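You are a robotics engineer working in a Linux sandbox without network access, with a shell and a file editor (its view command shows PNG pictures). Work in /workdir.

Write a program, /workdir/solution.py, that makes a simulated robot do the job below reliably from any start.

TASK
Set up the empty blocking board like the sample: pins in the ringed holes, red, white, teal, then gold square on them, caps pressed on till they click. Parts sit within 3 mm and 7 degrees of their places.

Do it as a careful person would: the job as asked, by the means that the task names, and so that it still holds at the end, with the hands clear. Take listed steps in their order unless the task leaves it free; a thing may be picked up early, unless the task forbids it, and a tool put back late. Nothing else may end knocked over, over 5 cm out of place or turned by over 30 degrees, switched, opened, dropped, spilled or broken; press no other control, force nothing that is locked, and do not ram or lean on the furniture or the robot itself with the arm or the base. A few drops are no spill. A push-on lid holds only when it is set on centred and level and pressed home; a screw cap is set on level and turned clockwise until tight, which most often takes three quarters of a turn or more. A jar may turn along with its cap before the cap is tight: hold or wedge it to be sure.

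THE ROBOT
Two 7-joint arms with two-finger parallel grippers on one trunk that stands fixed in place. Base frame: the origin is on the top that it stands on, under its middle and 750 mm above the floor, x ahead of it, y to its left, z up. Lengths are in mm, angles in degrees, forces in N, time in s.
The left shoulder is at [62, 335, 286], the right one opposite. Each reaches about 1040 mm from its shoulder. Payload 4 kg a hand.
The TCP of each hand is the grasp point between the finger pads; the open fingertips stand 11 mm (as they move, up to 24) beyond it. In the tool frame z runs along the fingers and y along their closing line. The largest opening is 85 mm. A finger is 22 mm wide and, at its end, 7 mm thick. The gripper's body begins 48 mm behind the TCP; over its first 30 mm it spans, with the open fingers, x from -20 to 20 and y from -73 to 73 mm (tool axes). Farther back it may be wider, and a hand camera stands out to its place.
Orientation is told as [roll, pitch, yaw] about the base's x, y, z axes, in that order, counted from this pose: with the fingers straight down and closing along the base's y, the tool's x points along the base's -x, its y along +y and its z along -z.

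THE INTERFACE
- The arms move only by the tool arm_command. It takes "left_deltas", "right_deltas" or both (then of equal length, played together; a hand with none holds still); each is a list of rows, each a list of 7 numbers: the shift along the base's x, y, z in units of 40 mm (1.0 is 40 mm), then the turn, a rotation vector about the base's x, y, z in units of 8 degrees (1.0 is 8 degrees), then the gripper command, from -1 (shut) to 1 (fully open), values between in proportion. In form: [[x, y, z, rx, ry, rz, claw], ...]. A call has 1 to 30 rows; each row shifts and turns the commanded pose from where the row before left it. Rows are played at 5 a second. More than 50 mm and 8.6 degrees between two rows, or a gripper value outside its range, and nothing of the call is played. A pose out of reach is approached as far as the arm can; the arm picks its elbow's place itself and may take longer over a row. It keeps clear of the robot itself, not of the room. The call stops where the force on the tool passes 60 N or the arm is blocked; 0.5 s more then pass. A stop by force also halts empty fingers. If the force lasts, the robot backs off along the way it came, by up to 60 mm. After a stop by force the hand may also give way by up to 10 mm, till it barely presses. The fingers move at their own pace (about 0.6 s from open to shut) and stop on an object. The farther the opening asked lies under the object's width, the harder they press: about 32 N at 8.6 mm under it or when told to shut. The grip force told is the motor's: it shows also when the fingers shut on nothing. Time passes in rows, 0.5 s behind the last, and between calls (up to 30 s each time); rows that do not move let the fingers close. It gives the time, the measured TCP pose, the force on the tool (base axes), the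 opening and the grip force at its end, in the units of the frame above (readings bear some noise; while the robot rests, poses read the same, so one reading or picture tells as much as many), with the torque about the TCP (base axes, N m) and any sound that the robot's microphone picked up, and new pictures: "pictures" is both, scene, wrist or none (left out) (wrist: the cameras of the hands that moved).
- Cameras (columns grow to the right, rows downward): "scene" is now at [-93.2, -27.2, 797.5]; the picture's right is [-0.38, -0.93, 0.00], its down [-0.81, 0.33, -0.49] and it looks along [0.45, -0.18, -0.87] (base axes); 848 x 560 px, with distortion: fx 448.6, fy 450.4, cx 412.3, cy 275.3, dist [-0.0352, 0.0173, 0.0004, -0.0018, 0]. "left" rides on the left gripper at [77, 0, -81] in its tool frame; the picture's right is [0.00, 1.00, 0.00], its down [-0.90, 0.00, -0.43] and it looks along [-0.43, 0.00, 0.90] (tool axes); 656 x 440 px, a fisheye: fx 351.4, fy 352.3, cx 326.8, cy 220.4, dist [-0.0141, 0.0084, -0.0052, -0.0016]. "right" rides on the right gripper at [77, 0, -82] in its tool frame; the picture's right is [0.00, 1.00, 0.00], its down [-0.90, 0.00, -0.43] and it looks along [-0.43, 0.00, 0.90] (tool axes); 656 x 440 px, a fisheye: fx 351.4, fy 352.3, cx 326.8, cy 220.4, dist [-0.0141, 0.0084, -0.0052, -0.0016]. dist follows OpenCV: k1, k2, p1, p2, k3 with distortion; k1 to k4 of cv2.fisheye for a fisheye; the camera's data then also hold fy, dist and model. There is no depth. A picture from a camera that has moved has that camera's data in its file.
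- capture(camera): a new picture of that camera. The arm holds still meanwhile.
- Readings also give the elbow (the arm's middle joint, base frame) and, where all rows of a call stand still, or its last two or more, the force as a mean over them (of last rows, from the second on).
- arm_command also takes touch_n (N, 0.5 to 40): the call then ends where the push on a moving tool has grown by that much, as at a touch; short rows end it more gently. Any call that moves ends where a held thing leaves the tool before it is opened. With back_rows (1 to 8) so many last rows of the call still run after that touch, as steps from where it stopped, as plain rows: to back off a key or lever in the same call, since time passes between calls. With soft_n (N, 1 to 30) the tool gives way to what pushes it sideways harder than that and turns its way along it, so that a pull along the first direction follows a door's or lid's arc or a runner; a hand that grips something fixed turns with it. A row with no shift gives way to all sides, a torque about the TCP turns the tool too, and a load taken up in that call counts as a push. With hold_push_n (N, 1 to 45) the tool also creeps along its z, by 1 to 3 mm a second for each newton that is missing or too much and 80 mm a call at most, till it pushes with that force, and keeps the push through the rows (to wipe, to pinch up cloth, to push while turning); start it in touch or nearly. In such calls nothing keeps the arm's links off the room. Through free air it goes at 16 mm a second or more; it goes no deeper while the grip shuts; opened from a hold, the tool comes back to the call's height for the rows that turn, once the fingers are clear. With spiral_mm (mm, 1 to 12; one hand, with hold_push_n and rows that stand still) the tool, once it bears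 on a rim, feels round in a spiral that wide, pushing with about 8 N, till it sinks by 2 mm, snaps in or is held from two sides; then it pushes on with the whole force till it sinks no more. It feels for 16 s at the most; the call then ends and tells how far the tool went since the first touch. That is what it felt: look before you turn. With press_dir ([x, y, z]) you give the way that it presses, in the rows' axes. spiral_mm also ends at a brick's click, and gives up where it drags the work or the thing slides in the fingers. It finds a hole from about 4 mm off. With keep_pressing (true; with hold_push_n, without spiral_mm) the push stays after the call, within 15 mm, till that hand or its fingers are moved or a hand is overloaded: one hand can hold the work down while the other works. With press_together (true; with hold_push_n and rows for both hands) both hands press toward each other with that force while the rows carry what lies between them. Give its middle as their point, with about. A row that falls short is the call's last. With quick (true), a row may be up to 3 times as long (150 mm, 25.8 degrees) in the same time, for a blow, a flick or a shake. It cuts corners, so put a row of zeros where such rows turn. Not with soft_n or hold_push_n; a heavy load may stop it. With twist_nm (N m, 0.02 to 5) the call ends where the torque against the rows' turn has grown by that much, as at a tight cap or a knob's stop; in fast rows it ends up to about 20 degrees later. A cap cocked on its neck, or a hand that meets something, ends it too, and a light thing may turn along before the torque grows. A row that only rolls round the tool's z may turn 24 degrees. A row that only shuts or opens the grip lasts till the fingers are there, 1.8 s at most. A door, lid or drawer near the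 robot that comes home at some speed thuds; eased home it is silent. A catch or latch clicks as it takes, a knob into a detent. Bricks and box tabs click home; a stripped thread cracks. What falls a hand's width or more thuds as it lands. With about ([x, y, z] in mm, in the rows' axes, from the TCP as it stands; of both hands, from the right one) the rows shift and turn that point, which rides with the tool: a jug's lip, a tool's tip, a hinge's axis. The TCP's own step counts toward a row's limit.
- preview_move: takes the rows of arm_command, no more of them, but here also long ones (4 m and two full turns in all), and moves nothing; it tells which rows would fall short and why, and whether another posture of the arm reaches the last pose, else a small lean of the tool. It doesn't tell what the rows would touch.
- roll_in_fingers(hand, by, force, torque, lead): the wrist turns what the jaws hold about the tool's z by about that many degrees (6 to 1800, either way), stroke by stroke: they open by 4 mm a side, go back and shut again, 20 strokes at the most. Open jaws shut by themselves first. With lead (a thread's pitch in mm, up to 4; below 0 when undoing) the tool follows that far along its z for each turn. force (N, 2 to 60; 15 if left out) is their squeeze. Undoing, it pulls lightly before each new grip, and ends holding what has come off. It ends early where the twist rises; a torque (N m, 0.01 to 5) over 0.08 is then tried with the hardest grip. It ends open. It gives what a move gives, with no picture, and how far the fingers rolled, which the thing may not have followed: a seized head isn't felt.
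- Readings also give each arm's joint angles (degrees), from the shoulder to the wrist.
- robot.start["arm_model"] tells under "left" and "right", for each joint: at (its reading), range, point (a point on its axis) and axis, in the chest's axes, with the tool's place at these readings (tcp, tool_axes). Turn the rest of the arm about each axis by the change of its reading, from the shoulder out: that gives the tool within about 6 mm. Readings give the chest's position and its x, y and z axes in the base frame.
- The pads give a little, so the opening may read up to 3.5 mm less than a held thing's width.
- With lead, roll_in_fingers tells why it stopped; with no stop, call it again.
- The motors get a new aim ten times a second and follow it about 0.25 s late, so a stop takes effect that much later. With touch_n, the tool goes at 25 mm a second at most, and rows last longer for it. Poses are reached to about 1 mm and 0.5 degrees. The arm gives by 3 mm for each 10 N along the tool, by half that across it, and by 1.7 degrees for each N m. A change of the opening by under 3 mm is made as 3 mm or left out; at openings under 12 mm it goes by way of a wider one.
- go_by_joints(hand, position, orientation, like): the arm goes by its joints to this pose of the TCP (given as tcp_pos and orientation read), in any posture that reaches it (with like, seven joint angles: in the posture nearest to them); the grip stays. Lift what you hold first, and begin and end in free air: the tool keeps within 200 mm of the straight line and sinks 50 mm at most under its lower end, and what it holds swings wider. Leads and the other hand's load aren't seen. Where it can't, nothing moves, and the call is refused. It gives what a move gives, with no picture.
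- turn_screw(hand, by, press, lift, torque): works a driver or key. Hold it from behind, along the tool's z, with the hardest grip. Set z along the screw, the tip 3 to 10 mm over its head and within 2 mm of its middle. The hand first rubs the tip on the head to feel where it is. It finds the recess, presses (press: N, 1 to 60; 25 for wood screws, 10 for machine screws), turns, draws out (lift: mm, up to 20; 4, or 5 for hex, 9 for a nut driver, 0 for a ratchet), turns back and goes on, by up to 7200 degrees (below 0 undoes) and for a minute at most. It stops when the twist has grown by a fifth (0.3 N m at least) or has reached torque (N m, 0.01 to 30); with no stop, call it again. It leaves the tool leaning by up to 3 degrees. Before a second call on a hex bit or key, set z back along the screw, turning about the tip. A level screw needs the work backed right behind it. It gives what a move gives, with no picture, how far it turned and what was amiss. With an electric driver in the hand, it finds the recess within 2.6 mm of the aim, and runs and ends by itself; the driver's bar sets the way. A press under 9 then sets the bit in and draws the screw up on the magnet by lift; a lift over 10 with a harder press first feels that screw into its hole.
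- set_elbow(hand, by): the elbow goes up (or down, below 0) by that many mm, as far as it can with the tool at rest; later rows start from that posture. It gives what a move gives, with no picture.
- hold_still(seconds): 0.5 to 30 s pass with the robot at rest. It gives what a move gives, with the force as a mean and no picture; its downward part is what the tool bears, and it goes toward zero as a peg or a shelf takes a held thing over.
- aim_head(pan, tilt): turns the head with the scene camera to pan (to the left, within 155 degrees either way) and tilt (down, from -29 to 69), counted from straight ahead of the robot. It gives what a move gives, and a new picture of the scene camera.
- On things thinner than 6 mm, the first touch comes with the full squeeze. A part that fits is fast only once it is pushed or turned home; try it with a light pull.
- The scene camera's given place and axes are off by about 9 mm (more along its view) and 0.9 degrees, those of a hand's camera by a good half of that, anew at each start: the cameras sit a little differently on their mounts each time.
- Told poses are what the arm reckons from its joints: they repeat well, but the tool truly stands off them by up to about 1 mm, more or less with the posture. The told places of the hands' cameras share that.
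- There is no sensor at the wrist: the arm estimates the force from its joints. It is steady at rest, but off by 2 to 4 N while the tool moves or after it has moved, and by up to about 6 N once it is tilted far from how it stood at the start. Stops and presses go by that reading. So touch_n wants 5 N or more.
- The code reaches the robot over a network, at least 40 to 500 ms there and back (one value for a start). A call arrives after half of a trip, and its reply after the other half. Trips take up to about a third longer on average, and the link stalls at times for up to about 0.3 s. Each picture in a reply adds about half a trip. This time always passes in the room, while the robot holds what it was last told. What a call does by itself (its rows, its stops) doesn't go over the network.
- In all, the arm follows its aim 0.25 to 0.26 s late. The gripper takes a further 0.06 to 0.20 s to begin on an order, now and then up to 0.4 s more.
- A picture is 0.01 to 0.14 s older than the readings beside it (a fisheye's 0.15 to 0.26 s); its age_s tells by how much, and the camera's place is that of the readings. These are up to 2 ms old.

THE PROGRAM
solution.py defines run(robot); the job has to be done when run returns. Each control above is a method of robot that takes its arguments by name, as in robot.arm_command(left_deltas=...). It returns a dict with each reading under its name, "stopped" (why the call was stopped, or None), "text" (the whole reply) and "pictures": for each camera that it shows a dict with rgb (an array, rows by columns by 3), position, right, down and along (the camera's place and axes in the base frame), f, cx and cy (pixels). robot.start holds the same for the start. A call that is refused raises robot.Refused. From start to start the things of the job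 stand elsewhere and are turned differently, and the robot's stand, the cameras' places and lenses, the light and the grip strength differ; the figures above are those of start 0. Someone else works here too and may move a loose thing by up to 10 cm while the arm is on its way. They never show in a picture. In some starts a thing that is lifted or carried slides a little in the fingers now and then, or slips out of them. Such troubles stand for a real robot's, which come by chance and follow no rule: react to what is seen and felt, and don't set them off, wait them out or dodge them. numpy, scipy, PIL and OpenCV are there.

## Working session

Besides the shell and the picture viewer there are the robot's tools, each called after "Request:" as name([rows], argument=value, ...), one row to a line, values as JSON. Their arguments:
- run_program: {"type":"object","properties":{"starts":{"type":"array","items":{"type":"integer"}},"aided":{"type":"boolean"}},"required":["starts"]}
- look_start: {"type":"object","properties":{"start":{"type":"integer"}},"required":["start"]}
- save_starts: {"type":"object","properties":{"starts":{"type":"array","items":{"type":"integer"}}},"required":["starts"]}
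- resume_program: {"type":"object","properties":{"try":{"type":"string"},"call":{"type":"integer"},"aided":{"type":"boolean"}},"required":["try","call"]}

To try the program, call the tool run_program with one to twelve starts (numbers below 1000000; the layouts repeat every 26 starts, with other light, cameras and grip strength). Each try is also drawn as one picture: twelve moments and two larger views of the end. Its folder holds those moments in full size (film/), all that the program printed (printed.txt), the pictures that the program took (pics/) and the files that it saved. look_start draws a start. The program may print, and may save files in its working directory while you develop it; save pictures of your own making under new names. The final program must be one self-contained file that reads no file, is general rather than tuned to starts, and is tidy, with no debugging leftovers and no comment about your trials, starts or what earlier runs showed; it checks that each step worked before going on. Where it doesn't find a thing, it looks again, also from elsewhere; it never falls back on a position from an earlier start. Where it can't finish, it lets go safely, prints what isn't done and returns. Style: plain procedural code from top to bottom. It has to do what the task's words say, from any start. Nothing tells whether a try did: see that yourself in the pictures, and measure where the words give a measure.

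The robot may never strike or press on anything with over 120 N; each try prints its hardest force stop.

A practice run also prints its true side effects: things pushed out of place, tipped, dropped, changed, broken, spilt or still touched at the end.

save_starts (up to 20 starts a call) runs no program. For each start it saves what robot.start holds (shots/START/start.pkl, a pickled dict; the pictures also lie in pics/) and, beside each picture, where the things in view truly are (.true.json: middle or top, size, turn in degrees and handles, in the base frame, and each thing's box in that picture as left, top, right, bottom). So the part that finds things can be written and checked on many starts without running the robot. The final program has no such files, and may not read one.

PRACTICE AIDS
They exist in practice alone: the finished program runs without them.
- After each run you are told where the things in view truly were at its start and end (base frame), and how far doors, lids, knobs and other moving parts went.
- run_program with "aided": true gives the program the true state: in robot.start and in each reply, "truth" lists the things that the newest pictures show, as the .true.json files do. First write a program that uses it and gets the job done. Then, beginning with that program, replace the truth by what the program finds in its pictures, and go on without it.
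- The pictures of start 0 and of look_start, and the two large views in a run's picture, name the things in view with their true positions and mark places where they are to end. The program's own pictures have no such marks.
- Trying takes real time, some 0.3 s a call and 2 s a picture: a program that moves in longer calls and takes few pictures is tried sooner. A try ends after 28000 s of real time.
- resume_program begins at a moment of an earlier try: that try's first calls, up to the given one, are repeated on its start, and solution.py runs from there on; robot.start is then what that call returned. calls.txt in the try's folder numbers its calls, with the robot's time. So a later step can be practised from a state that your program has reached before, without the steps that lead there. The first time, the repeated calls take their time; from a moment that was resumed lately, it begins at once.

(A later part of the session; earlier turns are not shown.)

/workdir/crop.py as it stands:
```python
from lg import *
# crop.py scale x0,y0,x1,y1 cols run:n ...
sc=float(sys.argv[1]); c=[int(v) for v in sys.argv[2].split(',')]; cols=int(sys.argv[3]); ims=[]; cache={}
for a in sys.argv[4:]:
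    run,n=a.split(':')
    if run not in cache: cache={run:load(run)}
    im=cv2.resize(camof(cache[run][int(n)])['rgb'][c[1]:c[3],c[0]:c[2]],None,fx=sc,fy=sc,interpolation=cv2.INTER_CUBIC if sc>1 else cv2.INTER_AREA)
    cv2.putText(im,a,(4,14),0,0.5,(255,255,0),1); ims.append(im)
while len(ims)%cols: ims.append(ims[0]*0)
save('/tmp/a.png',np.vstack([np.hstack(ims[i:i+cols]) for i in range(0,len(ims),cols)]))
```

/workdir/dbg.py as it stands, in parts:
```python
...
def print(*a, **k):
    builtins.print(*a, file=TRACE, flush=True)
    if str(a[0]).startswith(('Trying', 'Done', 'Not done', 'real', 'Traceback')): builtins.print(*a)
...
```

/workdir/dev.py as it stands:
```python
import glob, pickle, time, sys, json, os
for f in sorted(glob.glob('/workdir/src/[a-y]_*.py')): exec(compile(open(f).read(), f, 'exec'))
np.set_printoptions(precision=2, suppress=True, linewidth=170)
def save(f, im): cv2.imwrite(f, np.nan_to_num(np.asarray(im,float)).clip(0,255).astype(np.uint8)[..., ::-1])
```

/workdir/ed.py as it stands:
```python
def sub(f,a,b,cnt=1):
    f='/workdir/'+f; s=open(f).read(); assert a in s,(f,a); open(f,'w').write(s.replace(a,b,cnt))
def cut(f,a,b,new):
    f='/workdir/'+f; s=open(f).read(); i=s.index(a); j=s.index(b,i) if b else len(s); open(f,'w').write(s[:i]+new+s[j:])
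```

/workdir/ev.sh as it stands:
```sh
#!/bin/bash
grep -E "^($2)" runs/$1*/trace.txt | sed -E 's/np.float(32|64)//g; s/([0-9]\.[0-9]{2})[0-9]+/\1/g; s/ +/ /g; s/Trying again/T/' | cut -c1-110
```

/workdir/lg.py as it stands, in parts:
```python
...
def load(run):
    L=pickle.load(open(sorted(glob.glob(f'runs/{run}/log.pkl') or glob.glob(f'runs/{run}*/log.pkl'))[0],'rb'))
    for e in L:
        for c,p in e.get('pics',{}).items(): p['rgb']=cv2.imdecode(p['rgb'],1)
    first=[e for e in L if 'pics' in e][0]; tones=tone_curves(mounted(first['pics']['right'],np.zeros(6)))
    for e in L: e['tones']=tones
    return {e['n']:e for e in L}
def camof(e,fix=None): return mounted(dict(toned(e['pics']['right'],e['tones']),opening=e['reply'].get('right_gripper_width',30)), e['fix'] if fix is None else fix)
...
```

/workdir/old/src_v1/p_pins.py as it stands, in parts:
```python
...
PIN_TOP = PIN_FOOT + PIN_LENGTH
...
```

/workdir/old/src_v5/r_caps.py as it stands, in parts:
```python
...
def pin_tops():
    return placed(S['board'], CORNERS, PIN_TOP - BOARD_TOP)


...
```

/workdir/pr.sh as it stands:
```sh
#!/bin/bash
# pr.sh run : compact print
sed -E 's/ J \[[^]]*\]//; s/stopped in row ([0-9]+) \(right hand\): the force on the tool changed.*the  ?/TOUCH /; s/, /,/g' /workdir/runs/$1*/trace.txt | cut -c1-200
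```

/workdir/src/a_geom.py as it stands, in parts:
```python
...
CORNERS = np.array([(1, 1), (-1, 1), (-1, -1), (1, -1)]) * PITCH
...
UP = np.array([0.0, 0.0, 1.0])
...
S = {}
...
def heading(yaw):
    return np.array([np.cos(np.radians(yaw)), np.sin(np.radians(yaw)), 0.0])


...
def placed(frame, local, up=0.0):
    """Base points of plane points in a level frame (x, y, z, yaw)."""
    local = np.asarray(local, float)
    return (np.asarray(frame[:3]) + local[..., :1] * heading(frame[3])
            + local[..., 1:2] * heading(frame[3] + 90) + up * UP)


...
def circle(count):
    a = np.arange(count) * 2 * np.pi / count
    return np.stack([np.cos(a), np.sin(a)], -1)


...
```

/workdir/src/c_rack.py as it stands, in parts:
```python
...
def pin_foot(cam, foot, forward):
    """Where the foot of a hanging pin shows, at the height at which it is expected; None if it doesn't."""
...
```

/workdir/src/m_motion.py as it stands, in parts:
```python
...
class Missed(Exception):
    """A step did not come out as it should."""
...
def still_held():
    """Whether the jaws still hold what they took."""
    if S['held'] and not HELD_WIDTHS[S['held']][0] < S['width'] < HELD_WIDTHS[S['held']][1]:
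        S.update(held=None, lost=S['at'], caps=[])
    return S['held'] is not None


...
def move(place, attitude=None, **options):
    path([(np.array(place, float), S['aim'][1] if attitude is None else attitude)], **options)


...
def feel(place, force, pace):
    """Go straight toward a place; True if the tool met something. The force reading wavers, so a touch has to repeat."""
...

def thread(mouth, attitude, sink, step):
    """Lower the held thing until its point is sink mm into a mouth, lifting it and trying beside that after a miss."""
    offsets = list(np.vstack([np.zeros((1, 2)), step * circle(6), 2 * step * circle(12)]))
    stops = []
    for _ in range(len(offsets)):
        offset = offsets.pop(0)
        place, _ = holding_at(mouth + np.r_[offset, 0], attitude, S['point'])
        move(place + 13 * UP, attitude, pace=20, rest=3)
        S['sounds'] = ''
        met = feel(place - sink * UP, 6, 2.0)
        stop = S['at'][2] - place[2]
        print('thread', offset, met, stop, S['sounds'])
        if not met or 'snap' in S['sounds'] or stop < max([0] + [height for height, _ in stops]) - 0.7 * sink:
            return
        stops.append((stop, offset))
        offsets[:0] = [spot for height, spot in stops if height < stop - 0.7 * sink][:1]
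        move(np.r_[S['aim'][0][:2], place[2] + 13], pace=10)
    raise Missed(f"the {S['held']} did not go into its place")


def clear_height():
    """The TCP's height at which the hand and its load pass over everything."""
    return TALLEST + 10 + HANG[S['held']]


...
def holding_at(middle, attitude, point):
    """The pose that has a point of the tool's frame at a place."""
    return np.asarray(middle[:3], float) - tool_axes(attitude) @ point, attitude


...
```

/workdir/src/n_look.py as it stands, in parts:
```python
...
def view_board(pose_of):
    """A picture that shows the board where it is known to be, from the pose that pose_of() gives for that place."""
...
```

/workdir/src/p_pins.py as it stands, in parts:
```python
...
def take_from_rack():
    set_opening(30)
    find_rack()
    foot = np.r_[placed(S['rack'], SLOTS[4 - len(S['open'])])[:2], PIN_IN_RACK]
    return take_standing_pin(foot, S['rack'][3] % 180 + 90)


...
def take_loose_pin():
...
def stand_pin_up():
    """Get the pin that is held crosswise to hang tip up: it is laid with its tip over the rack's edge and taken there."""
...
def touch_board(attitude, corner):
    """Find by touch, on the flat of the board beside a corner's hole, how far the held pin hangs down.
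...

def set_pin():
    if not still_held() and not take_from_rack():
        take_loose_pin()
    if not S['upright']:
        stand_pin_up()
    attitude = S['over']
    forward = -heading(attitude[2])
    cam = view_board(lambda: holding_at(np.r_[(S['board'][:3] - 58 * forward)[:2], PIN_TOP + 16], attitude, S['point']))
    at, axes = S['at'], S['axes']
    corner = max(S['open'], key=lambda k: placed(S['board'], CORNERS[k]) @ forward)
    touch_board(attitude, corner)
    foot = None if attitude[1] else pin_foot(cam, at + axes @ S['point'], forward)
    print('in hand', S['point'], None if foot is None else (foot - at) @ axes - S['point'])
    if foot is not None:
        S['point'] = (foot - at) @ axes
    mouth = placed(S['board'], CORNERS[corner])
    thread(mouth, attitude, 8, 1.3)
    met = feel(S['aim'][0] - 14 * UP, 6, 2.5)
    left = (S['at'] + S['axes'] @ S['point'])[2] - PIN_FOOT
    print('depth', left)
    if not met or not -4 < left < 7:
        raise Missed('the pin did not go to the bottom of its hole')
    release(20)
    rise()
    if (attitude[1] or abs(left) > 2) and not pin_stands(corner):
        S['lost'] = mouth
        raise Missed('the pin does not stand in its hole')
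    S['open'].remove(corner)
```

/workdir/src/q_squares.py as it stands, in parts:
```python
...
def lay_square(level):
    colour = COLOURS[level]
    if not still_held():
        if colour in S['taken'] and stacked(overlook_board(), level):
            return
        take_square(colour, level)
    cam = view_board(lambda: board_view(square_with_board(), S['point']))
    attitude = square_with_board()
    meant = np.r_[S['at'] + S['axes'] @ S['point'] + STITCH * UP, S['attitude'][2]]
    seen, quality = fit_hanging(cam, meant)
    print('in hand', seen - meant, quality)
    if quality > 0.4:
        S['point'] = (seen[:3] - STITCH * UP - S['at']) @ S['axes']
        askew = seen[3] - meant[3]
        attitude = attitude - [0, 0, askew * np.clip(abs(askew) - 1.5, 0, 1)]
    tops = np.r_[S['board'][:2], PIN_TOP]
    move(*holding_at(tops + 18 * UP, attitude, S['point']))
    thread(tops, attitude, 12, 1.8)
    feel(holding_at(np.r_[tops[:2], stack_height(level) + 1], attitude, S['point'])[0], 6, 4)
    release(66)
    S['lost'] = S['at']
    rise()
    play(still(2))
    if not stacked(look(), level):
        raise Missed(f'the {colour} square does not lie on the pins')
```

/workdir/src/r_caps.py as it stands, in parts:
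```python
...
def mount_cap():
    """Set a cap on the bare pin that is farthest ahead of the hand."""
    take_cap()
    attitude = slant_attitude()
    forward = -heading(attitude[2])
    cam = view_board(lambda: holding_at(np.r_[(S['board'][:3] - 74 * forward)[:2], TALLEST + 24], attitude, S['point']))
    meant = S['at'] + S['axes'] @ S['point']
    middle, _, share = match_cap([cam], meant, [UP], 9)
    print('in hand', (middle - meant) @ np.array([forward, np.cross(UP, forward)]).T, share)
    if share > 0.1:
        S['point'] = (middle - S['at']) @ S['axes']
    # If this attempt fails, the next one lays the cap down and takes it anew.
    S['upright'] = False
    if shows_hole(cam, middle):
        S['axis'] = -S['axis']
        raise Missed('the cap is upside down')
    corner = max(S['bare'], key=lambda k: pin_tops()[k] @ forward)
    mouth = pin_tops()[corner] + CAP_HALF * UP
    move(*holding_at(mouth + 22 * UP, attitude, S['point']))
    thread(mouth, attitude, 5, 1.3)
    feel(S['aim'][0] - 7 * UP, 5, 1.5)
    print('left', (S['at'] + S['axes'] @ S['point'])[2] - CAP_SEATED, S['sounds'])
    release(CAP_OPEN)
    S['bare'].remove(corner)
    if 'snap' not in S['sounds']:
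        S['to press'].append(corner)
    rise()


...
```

```bash
cd /workdir && cat > p1.py <<'E'
from ed import *
cut('src/m_motion.py','def thread(','def clear_height','''def thread(mouth, attitude, sink, step):
    """Lower the held thing until its point is sink mm into a mouth; False if it doesn't go in.

    With a step, it is lifted after a miss and tried that far beside."""
    offsets = [np.zeros(2)] + ([*step * circle(6), *2 * step * circle(12)] if step else [])
    stops = []
    for _ in range(len(offsets)):
        offset = offsets.pop(0)
        place, _ = holding_at(mouth + np.r_[offset, 0], attitude, S['point'])
        move(place + 13 * UP, attitude, pace=20, rest=3)
        S['sounds'] = ''
        met = feel(place - sink * UP, 6, 2.0)
        stop = S['at'][2] - place[2]
        print('thread', offset, met, stop, S['sounds'])
        if not met or 'snap' in S['sounds'] or stop < max([0] + [height for height, _ in stops]) - 0.7 * sink:
            return True
        stops.append((stop, offset))
        offsets[:0] = [spot for height, spot in stops if height < stop - 0.7 * sink][:1]
        move(np.r_[S['aim'][0][:2], place[2] + 13], pace=10)
    return False


''')
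sub('src/q_squares.py','''    thread(tops, attitude, 12, 1.8)
''','''    if not thread(tops, attitude, 12, 1.8):
        raise Missed(f'the {colour} square did not go over the pins')
''')
sub('src/r_caps.py','''    thread(mouth, attitude, 5, 1.3)
''','''    if not thread(mouth, attitude, 5, 1.3):
        raise Missed('the cap did not go onto its pin')
''')
cut('src/p_pins.py','def set_pin(','    met = feel(S[\'aim\'][0] - 14','''def sight_pin(attitude):
    """Look past the held pin at the board; where its foot shows, note how it has swung in the fingers."""
    forward = -heading(attitude[2])
    cam = view_board(lambda: holding_at(np.r_[(S['board'][:3] - 58 * forward)[:2], PIN_TOP + 16], attitude, S['point']))
    foot = None if attitude[1] else pin_foot(cam, S['at'] + S['axes'] @ S['point'], forward)
    print('in hand', S['point'], None if foot is None else (foot - S['at']) @ S['axes'] - S['point'])
    if foot is not None:
        S['point'] = (foot - S['at']) @ S['axes']


def set_pin():
    if not still_held() and not take_from_rack():
        take_loose_pin()
    if not S['upright']:
        stand_pin_up()
    attitude = S['over']
    sight_pin(attitude)
    corner = min(S['open'], key=lambda k: pin_tops()[k] @ heading(attitude[2]))
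    touch_board(attitude, corner)
    # Each touch may swing the pin in the fingers, so it is sighted anew before each try.
    for step in (1.3,) if attitude[1] else (0, 0, 0, 1.3):
        sight_pin(attitude)
        mouth = placed(S['board'], CORNERS[corner])
        move(*holding_at(np.r_[mouth[:2], PIN_TOP + 16], attitude, S['point']))
        if thread(mouth, attitude, 8, step):
            break
    else:
        raise Missed('the pin did not go into its hole')
''')
E
python3 p1.py; sed -n 196,215p src/m_motion.py; ./pr.sh 024_start516 | tail -120 | head -100
```

```text
def clear_height():
    """The TCP's height at which the hand and its load pass over everything."""
    return TALLEST + 10 + HANG[S['held']]


def rise(more=0.0):
    place = S['aim'][0]
    if place[2] < clear_height() + more - 1:
        move([place[0], place[1], clear_height() + more], pace=20)


def route(start, end):
    """Poses that lead up, across and down to a pose, as low as the arm's reach allows."""
    for extra in (0, 40, 80, 140, 0):
        a, b = [(np.r_[place[:2], max(place[2], clear_height() + extra)], attitude) for place, attitude in (start, end)]
        if all(within_reach(a[0] + t * (b[0] - a[0]), a[1] + t * (b[1] - a[1])) for t in np.linspace(0, 1, 15)):
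            break
    return [a, b, end]
  #841 thread/feel/push t 1696.6 [418.2,-225.9,92.3] [-0.1,44.9,116.7] F [-1.2,-0.6,1.2] w 13.7 12.6   
thread [0. 0.] False -5.263799854256973 
  #842 mount_cap/feel/push t 1698.4 [418.5,-225.6,86.5] [-0.2,45.0,116.7] F [-0.5,-0.4,4.1] w 13.7 12.2   
left -2.0692050821909334 
  #843 mount_cap/release/grip t 1699.5 [418.3,-225.7,85.6] [-0.1,45.0,116.7] F [-0.5,-0.6,0.9] w 23.2 0.1  snap 
  #844 cap_pin/mount_cap/rise t 1700.7 [418.1,-225.5,115.3] [-0.2,44.9,116.7] F [-0.1,-2.3,-0.8] w 23.2 0.0   
  #847 cap_views/look_at/travel t 1704.2 [616.7,-71.2,114.9] [-0.1,28.0,131.8] F [-0.8,-1.1,0.8] w 23.2 0.1   
  #848 capture cap_views/look_at/look
  #851 cap_views/look_at/travel t 1707.8 [652.8,-107.0,115.1] [0.1,-0.2,132.0] F [0.3,0.1,-0.3] w 23.2 0.1   
  #852 capture cap_views/look_at/look
cap [644.03 -95.92   7.  ] [644.03 -94.67   7.  ] 46.0 0.0 0.82149434
  #854 grasp_cap/travel/rise t 1710.8 [652.4,-107.0,169.7] [0.1,-0.2,131.9] F [0.5,0.0,0.2] w 23.2 0.0   
  #855 grasp_cap/travel/swing t 1716.4 [643.3,-94.9,170.1] [0.1,-0.1,-133.9] F [0.4,-0.4,-0.1] w 23.2 0.1   
  #856 take_lying/grasp_cap/travel t 1718.5 [643.3,-95.4,45.4] [-0.1,0.1,-134.0] F [0.8,0.1,0.6] w 23.2 0.1   
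  #857 capture take_lying/grasp_cap/look
  #858 close_in/feel/push t 1720.5 [643.3,-95.7,25.1] [-0.1,0.1,-134.0] F [0.4,-0.2,-0.1] w 23.2 0.1   
  #859 grasp_cap/take/grip t 1721.9 [643.4,-95.6,25.5] [-0.1,0.1,-134.0] F [0.3,-0.2,0.1] w 12.9 7.6   
  #860 take_cap/take_lying/grasp_cap t 1723.0 [643.1,-95.8,41.5] [-0.1,0.1,-134.0] F [0.5,-0.1,-0.4] w 12.9 7.7   
  #861 put_on_rack/travel/rise t 1727.4 [643.1,-95.6,172.4] [0.0,0.2,-134.0] F [-0.1,-0.5,0.9] w 10.3 0.1 the held thing left the tool  
Trying again: the cap is not in the hand.
  #864 lookouts/look_at/travel t 1730.2 [599.8,-114.0,280.1] [-0.3,19.7,-157.7] F [-0.4,-0.9,0.2] w 23.2 0.1   
  #865 capture lookouts/look_at/look
  #868 cap_views/look_at/travel t 1733.7 [628.0,-93.9,115.2] [0.0,27.9,-157.6] F [-0.1,-1.0,0.1] w 23.2 0.0   
  #869 capture cap_views/look_at/look
  #872 cap_views/look_at/travel t 1737.2 [676.0,-73.2,115.0] [0.0,0.3,-158.0] F [0.2,-1.1,-0.3] w 23.2 0.1   
  #873 capture cap_views/look_at/look
cap [663.3  -77.82   7.  ] [663.55 -77.57   7.  ] -132.0 0.0 0.87735444
  #876 take_lying/grasp_cap/travel t 1741.8 [665.7,-78.5,47.3] [-5.1,0.0,-132.1] F [0.7,-0.6,0.9] w 23.2 0.1   
  #877 capture take_lying/grasp_cap/look
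  #878 close_in/feel/push t 1743.8 [665.8,-78.3,27.7] [-5.1,0.0,-132.1] F [0.9,-0.4,-0.1] w 23.2 0.2   
  #879 grasp_cap/take/grip t 1744.9 [665.6,-78.4,27.3] [-5.1,0.0,-132.1] F [0.9,-0.5,0.1] w 12.9 7.3   
  #880 take_cap/take_lying/grasp_cap t 1746.1 [665.7,-78.2,43.9] [-5.1,0.1,-132.1] F [0.4,-0.7,-1.9] w 12.9 7.2   
  #881 put_on_rack/travel/rise t 1748.3 [665.7,-78.5,173.6] [-5.1,0.0,-132.1] F [1.0,-1.2,0.1] w 12.9 7.4   
  #882 put_on_rack/travel/swing t 1754.0 [553.9,-30.8,173.1] [-0.2,0.0,142.0] F [1.2,0.3,-1.1] w 12.9 7.7   
  #883 take_cap/put_on_rack/travel t 1755.8 [553.7,-31.6,117.2] [0.2,0.0,141.5] F [1.1,-0.6,0.7] w 12.9 7.6   
  #884 capture take_cap/put_on_rack/look
  #885 mount_cap/take_cap/put_on_rack t 1757.4 [554.0,-31.3,71.9] [0.2,0.0,141.5] F [-0.2,-0.4,-0.7] w 12.9 7.0   
  #886 put_on_rack/feel/push t 1759.7 [554.1,-31.4,46.4] [0.2,0.0,141.5] F [0.7,-0.7,1.2] w 12.9 7.9   
  #887 put_on_rack/release/grip t 1760.9 [554.1,-31.4,46.2] [0.2,0.0,141.5] F [1.2,-0.4,0.3] w 23.2 0.0   
  #888 mount_cap/take_cap/put_on_rack t 1762.0 [553.7,-31.5,68.1] [0.2,0.0,141.5] F [1.2,-0.3,-0.1] w 23.2 0.1   
  #890 mount_cap/take_cap/travel t 1765.7 [547.2,-3.0,62.5] [0.2,15.0,101.7] F [-1.1,-0.1,-1.0] w 23.2 0.1   
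  #891 capture mount_cap/take_cap/look
cap [553.2  -30.75  27.  ] [552.45 -29.    27.  ] 141.49996897006815 0.0 0.7431085
  #892 grasp_cap/travel/rise t 1768.3 [546.8,-3.1,170.0] [0.2,14.9,101.7] F [0.1,-0.1,-0.9] w 23.2 0.1   
  #893 grasp_cap/travel/swing t 1777.9 [545.7,-22.9,170.3] [-0.1,-44.8,-38.4] F [-0.9,-1.3,-0.3] w 23.2 0.1   
  #894 take_cap/grasp_cap/travel t 1779.9 [544.2,-23.9,65.8] [-0.1,-45.2,-38.5] F [-0.2,-1.6,0.0] w 23.2 0.0   
  #895 capture take_cap/grasp_cap/look
  #896 close_in/feel/push t 1781.9 [545.3,-22.8,45.3] [-0.1,-45.3,-38.5] F [-1.2,-0.5,0.5] w 23.2 0.0   
  #897 grasp_cap/take/grip t 1784.2 [545.2,-22.9,45.4] [-0.1,-45.2,-38.5] F [-1.3,-1.0,0.6] w 13.3 7.5   
  #898 mount_cap/take_cap/grasp_cap t 1785.4 [545.0,-22.9,62.1] [-0.1,-45.2,-38.6] F [-1.3,-1.6,0.0] w 13.3 7.5   
  #899 view_board/travel/rise t 1787.9 [544.9,-23.3,172.7] [0.1,-45.2,-38.5] F [-0.5,-1.0,-0.2] w 12.9 8.3   
  #900 view_board/travel/swing t 1799.3 [354.1,-151.6,173.1] [0.1,45.0,116.8] F [-1.2,-0.8,0.7] w 12.9 8.4   
  #901 mount_cap/view_board/travel t 1801.1 [353.8,-151.9,113.5] [0.1,45.0,116.8] F [-1.0,-1.0,0.2] w 12.9 8.6   
  #902 capture mount_cap/view_board/look
in hand [-2.46  0.68] 0.49253103
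  #903 job/cap_pin/mount_cap t 1802.7 [360.6,-222.5,109.4] [0.1,45.0,116.8] F [-1.2,-1.4,-0.7] w 12.9 7.7   
  #904 cap_pin/mount_cap/thread t 1804.2 [361.4,-222.6,101.0] [0.1,45.0,116.8] F [-0.5,-1.1,-0.2] w 12.9 7.9   
  #905 thread/feel/push t 1807.0 [361.0,-222.2,82.5] [0.2,45.0,116.8] F [0.1,-0.5,1.1] w 13.7 10.5   
thread [0. 0.] False -5.41984951216935 
  #906 mount_cap/feel/push t 1808.9 [361.1,-222.0,79.1] [0.1,45.0,116.8] F [-0.8,-0.8,0.6] w 14.1 10.1 TOUCH  
  #907 mount_cap/feel/push t 1810.3 [361.0,-222.1,79.1] [0.1,45.0,116.8] F [0.1,-1.3,-0.3] w 14.1 10.5 TOUCH  
left 0.18897078659426825 
  #908 mount_cap/release/grip t 1811.8 [361.0,-222.1,79.0] [0.1,45.0,116.8] F [0.0,-1.4,-1.2] w 23.2 0.1   
  #909 cap_pin/mount_cap/rise t 1813.0 [360.9,-222.4,114.9] [0.1,44.9,116.8] F [-0.4,-0.9,-0.7] w 23.2 0.1   
  #911 cap_pin/press_cap/travel t 1815.7 [369.1,-236.1,112.2] [-0.5,0.1,117.0] F [0.0,-0.5,0.3] w 0.0 18.6   
  #912 cap_pin/press_cap/push t 1819.7 [369.8,-236.5,100.5] [-0.5,0.1,117.0] F [-0.6,-0.3,0.8] w 0.0 13.7 TOUCH 
press 10 True -1.7167807552993963 
  #913 cap_pin/press_cap/push t 1822.4 [372.5,-234.9,100.3] [-0.7,0.1,117.0] F [1.3,1.0,2.8] w 0.0 18.7 TOUCH  
press 20 True -1.9167807552993992 
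  #914 cap_pin/press_cap/push t 1825.7 [378.5,-233.0,98.8] [-1.8,0.3,117.0] F [1.0,0.2,31.3] w 0.0 13.9   
press 32 False -3.416780755299399 
Trying again: the cap did not click.
  #915 job/get_clear/rise t 1826.9 [372.3,-235.3,114.3] [-0.7,0.1,117.0] F [0.0,0.5,-0.1] w 0.0 18.9   
  #917 cap_pin/press_cap/travel t 1828.4 [371.9,-235.0,112.3] [-0.6,0.1,117.0] F [0.1,-0.7,0.3] w 0.0 19.3   
  #918 cap_pin/press_cap/push t 1832.3 [372.7,-234.7,100.6] [-0.7,0.1,117.0] F [0.0,-0.6,0.6] w 0.0 18.7 TOUCH 
press 10 True -1.616780755299402 
  #919 cap_pin/press_cap/push t 1835.0 [377.0,-233.9,100.1] [-1.5,0.3,117.0] F [0.7,-1.2,1.8] w 0.0 19.1 TOUCH  
press 20 True -2.116780755299402 
  #920 cap_pin/press_cap/push t 1838.4 [381.3,-232.8,98.2] [-2.3,0.5,117.0] F [1.1,-0.8,29.1] w 0.0 19.4   
press 32 False -4.0167807552993935 
Trying again: the cap did not click.
  #921 job/get_clear/rise t 1839.8 [376.3,-233.8,114.5] [-1.5,0.3,117.0] F [-0.2,-0.9,0.0] w 0.0 18.8   
  #922 job/get_clear/rise t 1840.7 [369.0,-236.2,115.7] [0.1,0.1,117.1] F [0.6,-0.2,-0.7] w 0.0 18.9   
  #924 cap_pin/press_cap/travel t 1842.1 [368.6,-236.8,112.6] [0.2,0.1,117.1] F [0.2,0.1,0.4] w 0.0 19.2   
  #925 cap_pin/press_cap/push t 1846.1 [368.6,-236.3,100.6] [-0.2,0.2,117.1] F [1.2,-0.6,1.1] w 0.0 14.4 TOUCH 
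press 10 True -1.616780755299402 
  #926 cap_pin/press_cap/push t 1848.8 [370.0,-236.3,100.2] [-0.3,-0.1,116.9] F [1.3,-0.8,3.5] w 0.0 13.5 TOUCH  
press 20 True -2.0167807552993935 
  #927 cap_pin/press_cap/push t 1852.2 [373.5,-235.1,99.2] [-0.8,0.4,117.0] F [0.7,-1.0,33.1] w 0.0 14.0   
press 32 False -3.0167807552993935 
Trying again: the cap did not click.
  #928 job/get_clear/rise t 1853.4 [368.7,-236.5,114.9] [0.1,0.2,116.9] F [-0.2,-0.7,-0.8] w 0.0 19.0   
  #930 cap_pin/press_cap/travel t 1854.8 [368.6,-236.5,111.8] [0.1,0.2,117.0] F [-0.6,-0.5,-0.3] w 0.0 19.3   
  #931 cap_pin/press_cap/push t 1858.5 [369.1,-236.3,100.5] [0.1,0.2,116.9] F [0.5,0.6,0.5] w 0.0 14.0 TOUCH 
press 10 True -1.7167807552993963 
  #932 cap_pin/press_cap/push t 1861.3 [370.5,-235.9,100.5] [-0.3,-0.1,116.9] F [0.9,-0.5,2.7] w 0.0 14.0 TOUCH  
press 20 True -1.7167807552993963 
  #933 cap_pin/press_cap/push t 1864.9 [374.1,-235.2,100.5] [-0.9,0.4,116.8] F [0.4,-0.6,4.9] w 0.0 18.9 TOUCH 
press 32 True -1.7167807552993963 
Trying again: the cap did not click.
```

```bash
cd /workdir && ./pr.sh 024_start519 | tail -60
```

```text
  #704 capture take_lying/grasp_cap/look
  #705 close_in/feel/push t 1410.9 [334.0,-92.1,46.9] [5.1,-19.9,-116.0] F [1.8,0.9,3.1] w 23.1 0.4 TOUCH  
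  #706 close_in/feel/push t 1412.3 [333.9,-92.0,46.9] [5.0,-20.0,-115.9] F [1.6,0.1,2.8] w 23.1 0.1 TOUCH  
Trying again: the fingers did not get round the cap.
  #707 job/get_clear/rise t 1414.0 [334.1,-93.0,114.5] [5.0,-19.9,-115.9] F [0.3,0.7,3.0] w 23.1 0.1   
  #710 cap_views/look_at/travel t 1418.6 [330.1,-133.4,114.8] [0.1,27.9,-95.9] F [0.8,-0.5,0.4] w 23.1 0.0   
  #711 capture cap_views/look_at/look
  #714 cap_views/look_at/travel t 1423.1 [335.6,-81.3,114.8] [-0.1,0.1,-95.9] F [-0.4,-1.5,0.3] w 23.1 0.1   
  #715 capture cap_views/look_at/look
cap [334.   -94.57   7.  ] [335.   -94.32   7.  ] 63.999999999999986 0.0 0.90568024
  #718 take_lying/grasp_cap/travel t 1428.7 [336.9,-90.2,48.0] [0.1,-30.0,-116.2] F [0.4,-2.0,2.3] w 23.1 0.1   
  #719 capture take_lying/grasp_cap/look
  #720 close_in/feel/push t 1430.7 [337.1,-89.9,48.0] [0.2,-29.9,-116.2] F [0.9,-1.3,2.0] w 23.1 0.1 TOUCH  
  #721 close_in/feel/push t 1432.1 [337.2,-90.1,48.0] [0.2,-30.0,-116.2] F [1.3,-1.8,2.9] w 23.1 0.1 TOUCH  
Trying again: the fingers did not get round the cap.
  #722 job/get_clear/rise t 1433.9 [336.7,-89.9,115.4] [0.1,-29.8,-116.2] F [-1.5,-2.9,1.8] w 23.1 0.1   
  #725 cap_views/look_at/travel t 1438.3 [330.6,-132.5,115.2] [0.2,28.0,-96.0] F [1.0,0.5,1.3] w 23.1 0.1   
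  #726 capture cap_views/look_at/look
  #729 cap_views/look_at/travel t 1442.4 [336.2,-82.0,115.0] [-0.1,0.1,-96.4] F [-0.4,0.2,-0.4] w 23.1 0.1   
  #730 capture cap_views/look_at/look
cap [334.59 -95.7    7.  ] [334.84 -94.45   7.  ] 63.999999999999986 0.0 0.88620937
  #732 grasp_cap/travel/rise t 1446.0 [336.1,-81.5,170.1] [0.0,0.2,-96.4] F [-0.6,-1.5,-0.4] w 23.1 0.0   
  #733 grasp_cap/travel/swing t 1455.5 [332.0,-90.7,170.7] [-10.1,20.0,64.0] F [0.6,-0.5,2.9] w 23.1 0.1   
  #734 take_lying/grasp_cap/travel t 1457.7 [331.9,-90.9,50.1] [-10.1,20.0,64.0] F [0.3,-1.2,4.3] w 23.1 0.1   
  #735 capture take_lying/grasp_cap/look
  #736 close_in/feel/push t 1459.9 [331.7,-90.4,45.0] [-10.1,20.0,64.0] F [-0.5,-1.7,5.0] w 23.1 0.0 TOUCH  
  #737 close_in/feel/push t 1461.3 [331.6,-90.1,45.0] [-10.2,20.0,64.0] F [-0.5,-1.4,4.5] w 23.1 0.0 TOUCH  
Trying again: the fingers did not get round the cap.
  #738 job/get_clear/rise t 1463.0 [332.1,-91.1,114.8] [-10.1,19.9,64.0] F [0.5,-2.0,0.6] w 23.1 0.1   
  #740 look_at/travel/rise t 1465.1 [331.4,-90.5,170.3] [-10.1,19.9,64.0] F [0.5,-1.5,0.0] w 23.1 0.0   
  #741 look_at/travel/swing t 1468.5 [300.2,-75.8,169.9] [0.0,28.0,151.3] F [-0.4,0.1,1.0] w 23.1 0.1   
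  #742 cap_views/look_at/travel t 1470.4 [301.3,-76.0,115.2] [0.0,28.0,151.2] F [-0.1,-0.7,0.7] w 23.1 0.1   
  #743 capture cap_views/look_at/look
  #746 cap_views/look_at/travel t 1474.6 [347.2,-102.9,115.0] [0.0,0.1,151.7] F [1.3,0.0,4.1] w 23.1 0.1   
  #747 capture cap_views/look_at/look
cap [335.02 -95.83   7.  ] [335.02 -94.58   7.  ] 63.999999999999986 0.0 0.7128318
  #749 grasp_cap/travel/rise t 1478.2 [347.1,-102.3,170.5] [-0.1,0.1,151.7] F [0.2,-0.3,2.4] w 23.1 0.0   
  #750 grasp_cap/travel/swing t 1482.8 [340.9,-92.5,169.7] [10.1,29.8,64.0] F [-0.5,0.1,3.3] w 23.1 0.0   
  #751 take_lying/grasp_cap/travel t 1484.9 [340.1,-92.2,50.4] [9.9,30.2,64.0] F [0.2,-2.8,4.2] w 23.1 0.0   
  #752 capture take_lying/grasp_cap/look
  #753 close_in/feel/push t 1487.0 [340.5,-92.1,50.2] [9.9,30.2,64.0] F [0.3,-2.5,3.7] w 23.1 0.0 TOUCH  
  #754 close_in/feel/push t 1488.4 [340.5,-92.1,50.5] [9.9,30.2,64.0] F [1.2,-2.4,3.3] w 23.1 0.0 TOUCH  
Trying again: the fingers did not get round the cap.
  #755 job/get_clear/rise t 1490.1 [340.5,-92.5,114.7] [9.9,30.1,64.0] F [0.3,-1.0,1.2] w 23.1 0.0   
  #757 look_at/travel/rise t 1492.3 [340.5,-92.7,169.8] [9.9,30.1,63.9] F [1.2,-1.5,2.1] w 23.1 0.1   
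  #758 look_at/travel/swing t 1495.6 [300.7,-75.3,169.9] [0.0,28.0,151.4] F [0.1,-2.8,1.6] w 23.1 0.1   
  #759 cap_views/look_at/travel t 1497.6 [301.0,-77.2,115.1] [0.0,28.0,151.3] F [0.8,-1.6,4.0] w 23.1 0.1   
  #760 capture cap_views/look_at/look
  #763 cap_views/look_at/travel t 1501.7 [346.2,-101.9,115.3] [-0.2,0.0,151.4] F [1.0,1.1,0.4] w 23.1 0.1   
  #764 capture cap_views/look_at/look
cap [333.91 -95.52   7.  ] [334.66 -94.52   7.  ] 63.999999999999986 0.0 0.74857765
  #766 grasp_cap/travel/rise t 1505.4 [346.1,-101.9,170.1] [-0.3,0.1,151.4] F [-0.5,1.1,1.9] w 23.1 0.0   
  #767 grasp_cap/travel/swing t 1511.0 [340.6,-92.7,170.3] [-9.9,-30.1,-116.3] F [2.0,-0.8,2.4] w 23.1 0.0   
  #768 take_lying/grasp_cap/travel t 1513.2 [339.8,-92.2,50.3] [-10.1,-29.9,-115.7] F [0.6,-1.3,4.1] w 23.1 0.1   
  #769 capture take_lying/grasp_cap/look
  #770 close_in/feel/push t 1515.2 [340.3,-92.0,50.3] [-10.0,-29.9,-115.7] F [0.9,-0.5,4.5] w 23.1 0.1 TOUCH  
  #771 close_in/feel/push t 1516.6 [340.7,-92.1,50.3] [-10.1,-30.0,-115.7] F [0.4,-0.3,4.9] w 23.1 0.1 TOUCH  
Not done: cap 3,cap 4,the last check (the fingers did not get round the cap).
  #772 job/get_clear/rise t 1518.4 [340.3,-92.2,114.9] [-10.1,-29.8,-115.7] F [1.6,-0.7,2.6] w 23.1 0.0   
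real 2561
```

```bash
cd /workdir && cat > /tmp/t.py <<'E'
from lg import *
L=load('024_start516')
for n in [k for k in L if 'pics' in L[k]][-3:]:
    print(n,[(t['name'],t.get('centre'),t.get('tilt'),t.get('yaw')) for t in L[n]['reply'].get('truth') if 'cap' in t['name'] or 'pin' in t['name']])
print(L[902]['reply']['truth'][0])
E
python3 /tmp/t.py; ./ev.sh 024_start516 'end|rod|Trying|top|depth|left|press' | head -70; ls runs/024_start516; python3 crop.py 1 0,0,656,440 2 024_start516:902 024_start519:764
```

```text
891 [('blocking pin', [398.0, -262.0, 38.0], 0, 45.0), ('blocking pin', [423.0, -233.0, 38.0], 0, 46.0), ('blocking pin', [369.0, -237.0, 38.0], 180, 38.0), ('blocking pin', [393.0, -208.0, 38.0], 1, 40.0), ('pin cap', [398.0, -262.0, 69.0], 0, 98.0), ('pin cap', [423.0, -233.0, 70.0], 0, 63.0), ('pin cap', [553.0, -30.0, 27.0], 90, 51.0), ('pin cap', [714.0, -6.0, 7.0], 90, 69.0), ('pin rack', [554.0, -32.0, 10.0], 0, 46.0)]
895 [('blocking pin', [398.0, -262.0, 38.0], 0, 45.0), ('blocking pin', [423.0, -233.0, 38.0], 0, 46.0), ('blocking pin', [369.0, -237.0, 38.0], 180, 38.0), ('blocking pin', [393.0, -208.0, 38.0], 1, 40.0), ('pin cap', [398.0, -262.0, 69.0], 0, 98.0), ('pin cap', [423.0, -233.0, 70.0], 0, 63.0), ('pin cap', [553.0, -30.0, 27.0], 90, 51.0), ('pin cap', [714.0, -6.0, 7.0], 90, 69.0), ('pin rack', [554.0, -32.0, 10.0], 0, 46.0)]
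902 [('blocking pin', [398.0, -262.0, 38.0], 0, 45.0), ('blocking pin', [423.0, -233.0, 38.0], 0, 46.0), ('blocking pin', [369.0, -237.0, 38.0], 180, 38.0), ('blocking pin', [393.0, -208.0, 38.0], 1, 40.0), ('pin cap', [398.0, -262.0, 69.0], 0, 98.0), ('pin cap', [423.0, -233.0, 70.0], 0, 63.0), ('pin cap', [362.0, -168.0, 103.0], 1, -91.0), ('pin cap', [714.0, -6.0, 7.0], 90, 69.0)]
{'name': 'blocking board', 'centre': [396.0, -235.0, 11.0], 'size': [110.0, 110.0, 22.0], 'yaw': 140.0, 'tilt': 0, 'foot_top_z': [0.0, 22.0]}
depth -0.72
depth -0.20
T: the pin is not in the hand.
rod [554.13 -27.2 24. 0.76 0.65 0. ] 0.93 0.56
rod [554.69 -27.56 24. 0.71 0.7 0. ] 0.92 0.66
rod [ 422.26 -232.53 39.05 -0.04 0.07 1. ] 0.35 0.34
rod [ 421.67 -233.18 45.2 0.01 0.12 0.99] 0.42 0.10
rod [ 501.23 -414.55 24. 0.66 0.75 0. ] -0.12 0.12
rod [598.54 16.48 40.14 -0.01 0.05 1. ] 0.40 0.87
rod [ 800.72 -225.19 3. -0.77 0.64 0. ] -0.12 0.02
rod [ 756.38 -314.13 3. 0.78 0.62 0. ] -0.10 0.03
rod [ 398.46 -263. 38.58 -0.04 0. 1. ] 0.43 0.22
rod [222.12 25.56 3. 0.68 0.73 0. ] 0.26 0.23
rod [218.17 68.25 3. -0.71 0.71 0. ] 0.50 0.69
T: the pin was not found.
rod [555.05 -26.41 24. 0.77 0.64 0. ] 0.93 0.51
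end 0.63 16.5 -0.5 [0.9 1. ]
depth 6.46
top False -5.88
T: the pin does not stand in its hole.
rod [ 362.08 -235.94 24. -0.36 0.93 0. ] 0.91 0.03
end 0.46 25.5 -0.25 [0.62 0.15]
T: the arm fell short.
rod [491.83 -79.53 24. -0.74 0.68 0. ] 0.89 0.01
end 0.64 23.25 -0.5 [0.74 0.99]
end 0.46 23.5 -0.5 [0.77 1. ]
end 0.79 24.0 -0.5 [0.61 1. ]
end 0.46 23.5 -0.75 [0.64 1. ]
end 0.54 23.5 -0.75 [0.67 1. ]
end 0.53 24.0 -0.75 [0.53 1. ]
depth -0.48
top True -0.39
depth -0.63
T: the square is not in the hand.
left -0.82 
press 10 True -0.41 
press 20 True -1.61 snap
T: the cap is not in the hand.
T: the fingers did not get round the cap.
left -2.06 
T: the cap is not in the hand.
left 0.18 
press 10 True -1.71 
press 20 True -1.91 
press 32 False -3.41 
T: the cap did not click.
press 10 True -1.61 
press 20 True -2.11 
press 32 False -4.01 
T: the cap did not click.
press 10 True -1.61 
press 20 True -2.01 
press 32 False -3.01 
T: the cap did not click.
press 10 True -1.71 
press 20 True -1.71 
press 32 True -1.71 
T: the cap did not click.
press 10 True -1.71 
press 20 False -2.91 
press 32 False -3.31 
T: the cap did not click.
press 10 True -1.71 
press 20 False -2.81 
press 32 False -3.41 
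calls.txt
film
film.png
log.pkl
pics
printed.txt
solution.py
trace.txt
```

View /tmp/a.png

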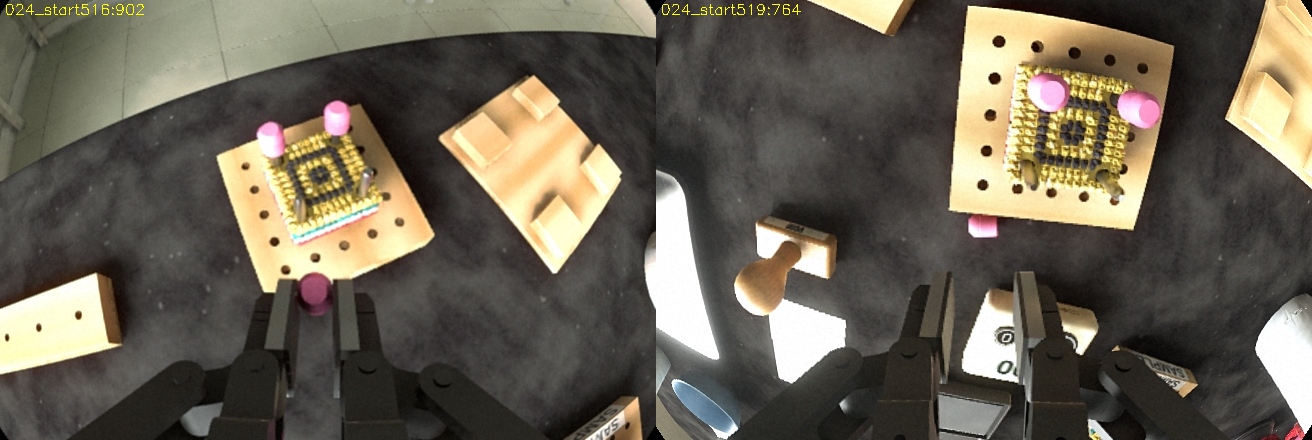

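```bash
cd /workdir && cat t12.py dev.py; ls -la ends*.pkl; grep -h "^end" runs/024*/trace.txt | cut -c1-80 | sed -E 's/([0-9]\.[0-9]{2})[0-9]+/\1/g'; grep -n -B1 "^end" runs/024_start516/trace.txt | grep capture | cut -c1-40
```

```text
from lg import *
for s,n,*a in pickle.load(open('ends.pkl','rb'))+pickle.load(open('ends2.pkl','rb')):
    print(s,n,end=' '); pin_end(*a)
import glob, pickle, time, sys, json, os
for f in sorted(glob.glob('/workdir/src/[a-y]_*.py')): exec(compile(open(f).read(), f, 'exec'))
np.set_printoptions(precision=2, suppress=True, linewidth=170)
def save(f, im): cv2.imwrite(f, np.nan_to_num(np.asarray(im,float)).clip(0,255).astype(np.uint8)[..., ::-1])
-rw-r--r-- 1 agent agent 23406254 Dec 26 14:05 ends.pkl
-rw-r--r-- 1 agent agent 14735214 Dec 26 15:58 ends2.pkl
end 0.47 30.25 1.0 [0.46 0.29]
end 0.56 22.25 0.25 [0.89 1.02]
end 0.27 20.0 1.0 [0.75 0.43]
end 0.23 17.5 1.25 [0.97 0.97]
end 0.24 17.25 0.75 [1. 1.]
end 0.27 17.75 1.25 [0.91 0.83]
end 0.67 27.5 0.75 [0.59 0.46]
end 0.72 19.5 0.75 [0.95 0.97]
end 0.34 17.75 -0.75 [0.44 0.97]
end 0.38 28.75 0.5 [0.97 0.88]
end 0.37 20.75 0.25 [0.98 0.36]
end 0.63 16.5 -0.5 [0.9 1. ]
end 0.46 25.5 -0.25 [0.62 0.15]
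end 0.64 23.25 -0.5 [0.74 0.99]
end 0.46 23.5 -0.5 [0.77 1.  ]
end 0.79 24.0 -0.5 [0.61 1.  ]
end 0.46 23.5 -0.75 [0.64 1.  ]
end 0.54 23.5 -0.75 [0.67 1.  ]
end 0.53 24.0 -0.75 [0.53 1.  ]
end 0.75 28.0 0.75 [0.89 0.99]
end 0.23 16.25 0.75 [0.07 0.4 ]
end 0.35 16.25 0.25 [0.35 0.54]
end 0.49 17.0 0.25 [0.57 1.  ]
end 0.45 17.0 0.5 [0.12 0.65]
250-  #293 capture stand_pin_up/measure_
394-  #427 capture stand_pin_up/measure_
438-  #479 capture stand_pin_up/measure_
441-  #483 capture stand_pin_up/measure_
444-  #487 capture stand_pin_up/measure_
447-  #491 capture stand_pin_up/measure_
450-  #495 capture stand_pin_up/measure_
453-  #499 capture stand_pin_up/measure_
```

```bash
cd /workdir && python3 t12.py | sed -E 's/([0-9]\.[0-9]{2})[0-9]+/\1/g'; cat > /tmp/t.py <<'E'
from lg import *
import re
ims=[]
for d in sorted(glob.glob('runs/024*')):
    T=open(d+'/trace.txt').read().split('\n')
    ns=[(int(re.search(r'#(\d+)',T[i-1]).group(1)),T[i]) for i in range(len(T)) if T[i].startswith('end')]
    if not ns: continue
    L=load(d[5:])
    for n,t in ns:
        im=camof(L[n])['rgb'][130:290,290:366]
        im=cv2.resize(im,None,fx=2.1,fy=2.1,interpolation=cv2.INTER_CUBIC)
        cv2.putText(im,d[-3:]+':'+str(n),(2,12),0,0.45,(255,0,0),1); cv2.putText(im,t[t.index('['):],(2,26),0,0.45,(255,0,0),1); ims.append(im)
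while len(ims)%9: ims.append(ims[0]*0)
save('/tmp/a.png',np.vstack([np.hstack(ims[i:i+9]) for i in range(0,len(ims),9)]))
E
python3 /tmp/t.py
```

```text
411 575 end 0.54 26.5 -0.25 [0.93 1.02]
411 673 end 0.36 24.5 -1.0 [0.79 0.86]
411 790 end 0.04 9.25 -1.5 [0.2 0.8]
412 216 end 0.02 28.5 0.25 [1.36 1.23]
412 256 end 0.24 20.75 -0.25 [0.99 1.18]
412 335 end 0.02 9.5 0.25 [0.94 0.57]
413 87 end 0.67 16.25 -1.0 [1.1  1.01]
413 201 end 0.79 13.0 -0.75 [0.96 0.95]
414 109 end 0.02 15.25 -1.0 [1.04 1.1 ]
414 204 end 0.65 16.25 -0.25 [1.03 0.97]
414 299 end 0.52 10.75 0.0 [0.89 0.72]
415 112 end 0.17 3.0 -0.5 [0.15 0.17]
415 208 end 0.73 16.5 0.75 [0.32 0.38]
415 309 end 0.23 17.75 1.25 [1.   0.56]
415 406 end 0.32 19.25 -0.5 [1.   1.08]
415 506 end 0.33 20.75 0.0 [0.69 1.11]
415 601 end 0.10 24.25 1.0 [0.99 0.8 ]
415 726 end 0.58 18.75 0.75 [1.   1.03]
415 826 end 0.76 16.25 0.5 [0.65 0.25]
415 925 end 0.50 20.25 0.5 [0.67 0.25]
415 1024 end 0.39 20.5 0.0 [1.   1.06]
415 1122 end 0.47 23.75 0.5 [0.98 1.1 ]
415 1197 end 0.75 19.0 1.0 [1.   0.84]
415 1299 end 0.41 20.0 1.25 [1.   0.91]
415 1536 end 0.04 12.25 0.5 [1.   0.95]
415 1637 end 0.44 24.5 0.75 [0.33 0.29]
415 1735 end 0.50 20.0 0.25 [0.52 0.12]
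022_start413:97 True end 0.03 15.75 1.0 [0.86 0.21]
022_start413:177 True end 0.01 19.5 1.25 [0.67 0.22]
022_start413:300 True end 0.00 22.5 2.5 [0.99 0.37]
022_start413:430 False end 0.04 28.75 1.5 [0.79 0.81]
022_start413:576 True end 0.01 32.5 1.25 [0.67 2.5 ]
022_start413:711 False end 0.01 23.0 1.25 [0.74 1.37]
022_start414:87 False end 0.38 15.25 0.5 [0.82 0.92]
022_start414:166 False end 0.71 24.0 0.25 [0.95 0.99]
022_start414:269 False end 0.77 30.25 0.5 [0.91 1.  ]
022_start415:118 True end 0.05 27.0 2.5 [0.76 1.51]
022_start415:122 True end 0.50 28.75 0.75 [1.3  0.69]
022_start415:173 True end 0.03 17.5 2.0 [0.81 0.14]
022_start415:229 True end 0.08 27.75 2.5 [0.67 1.82]
022_start416:84 True end 0.35 18.0 -0.5 [0.4  0.52]
022_start416:132 False end 0.47 30.75 0.25 [0.85 1.18]
022_start416:265 False end 0.40 17.0 -0.25 [1.18 1.49]
023_start505:218 True end 0.48 31.0 0.5 [0.8  0.14]
```

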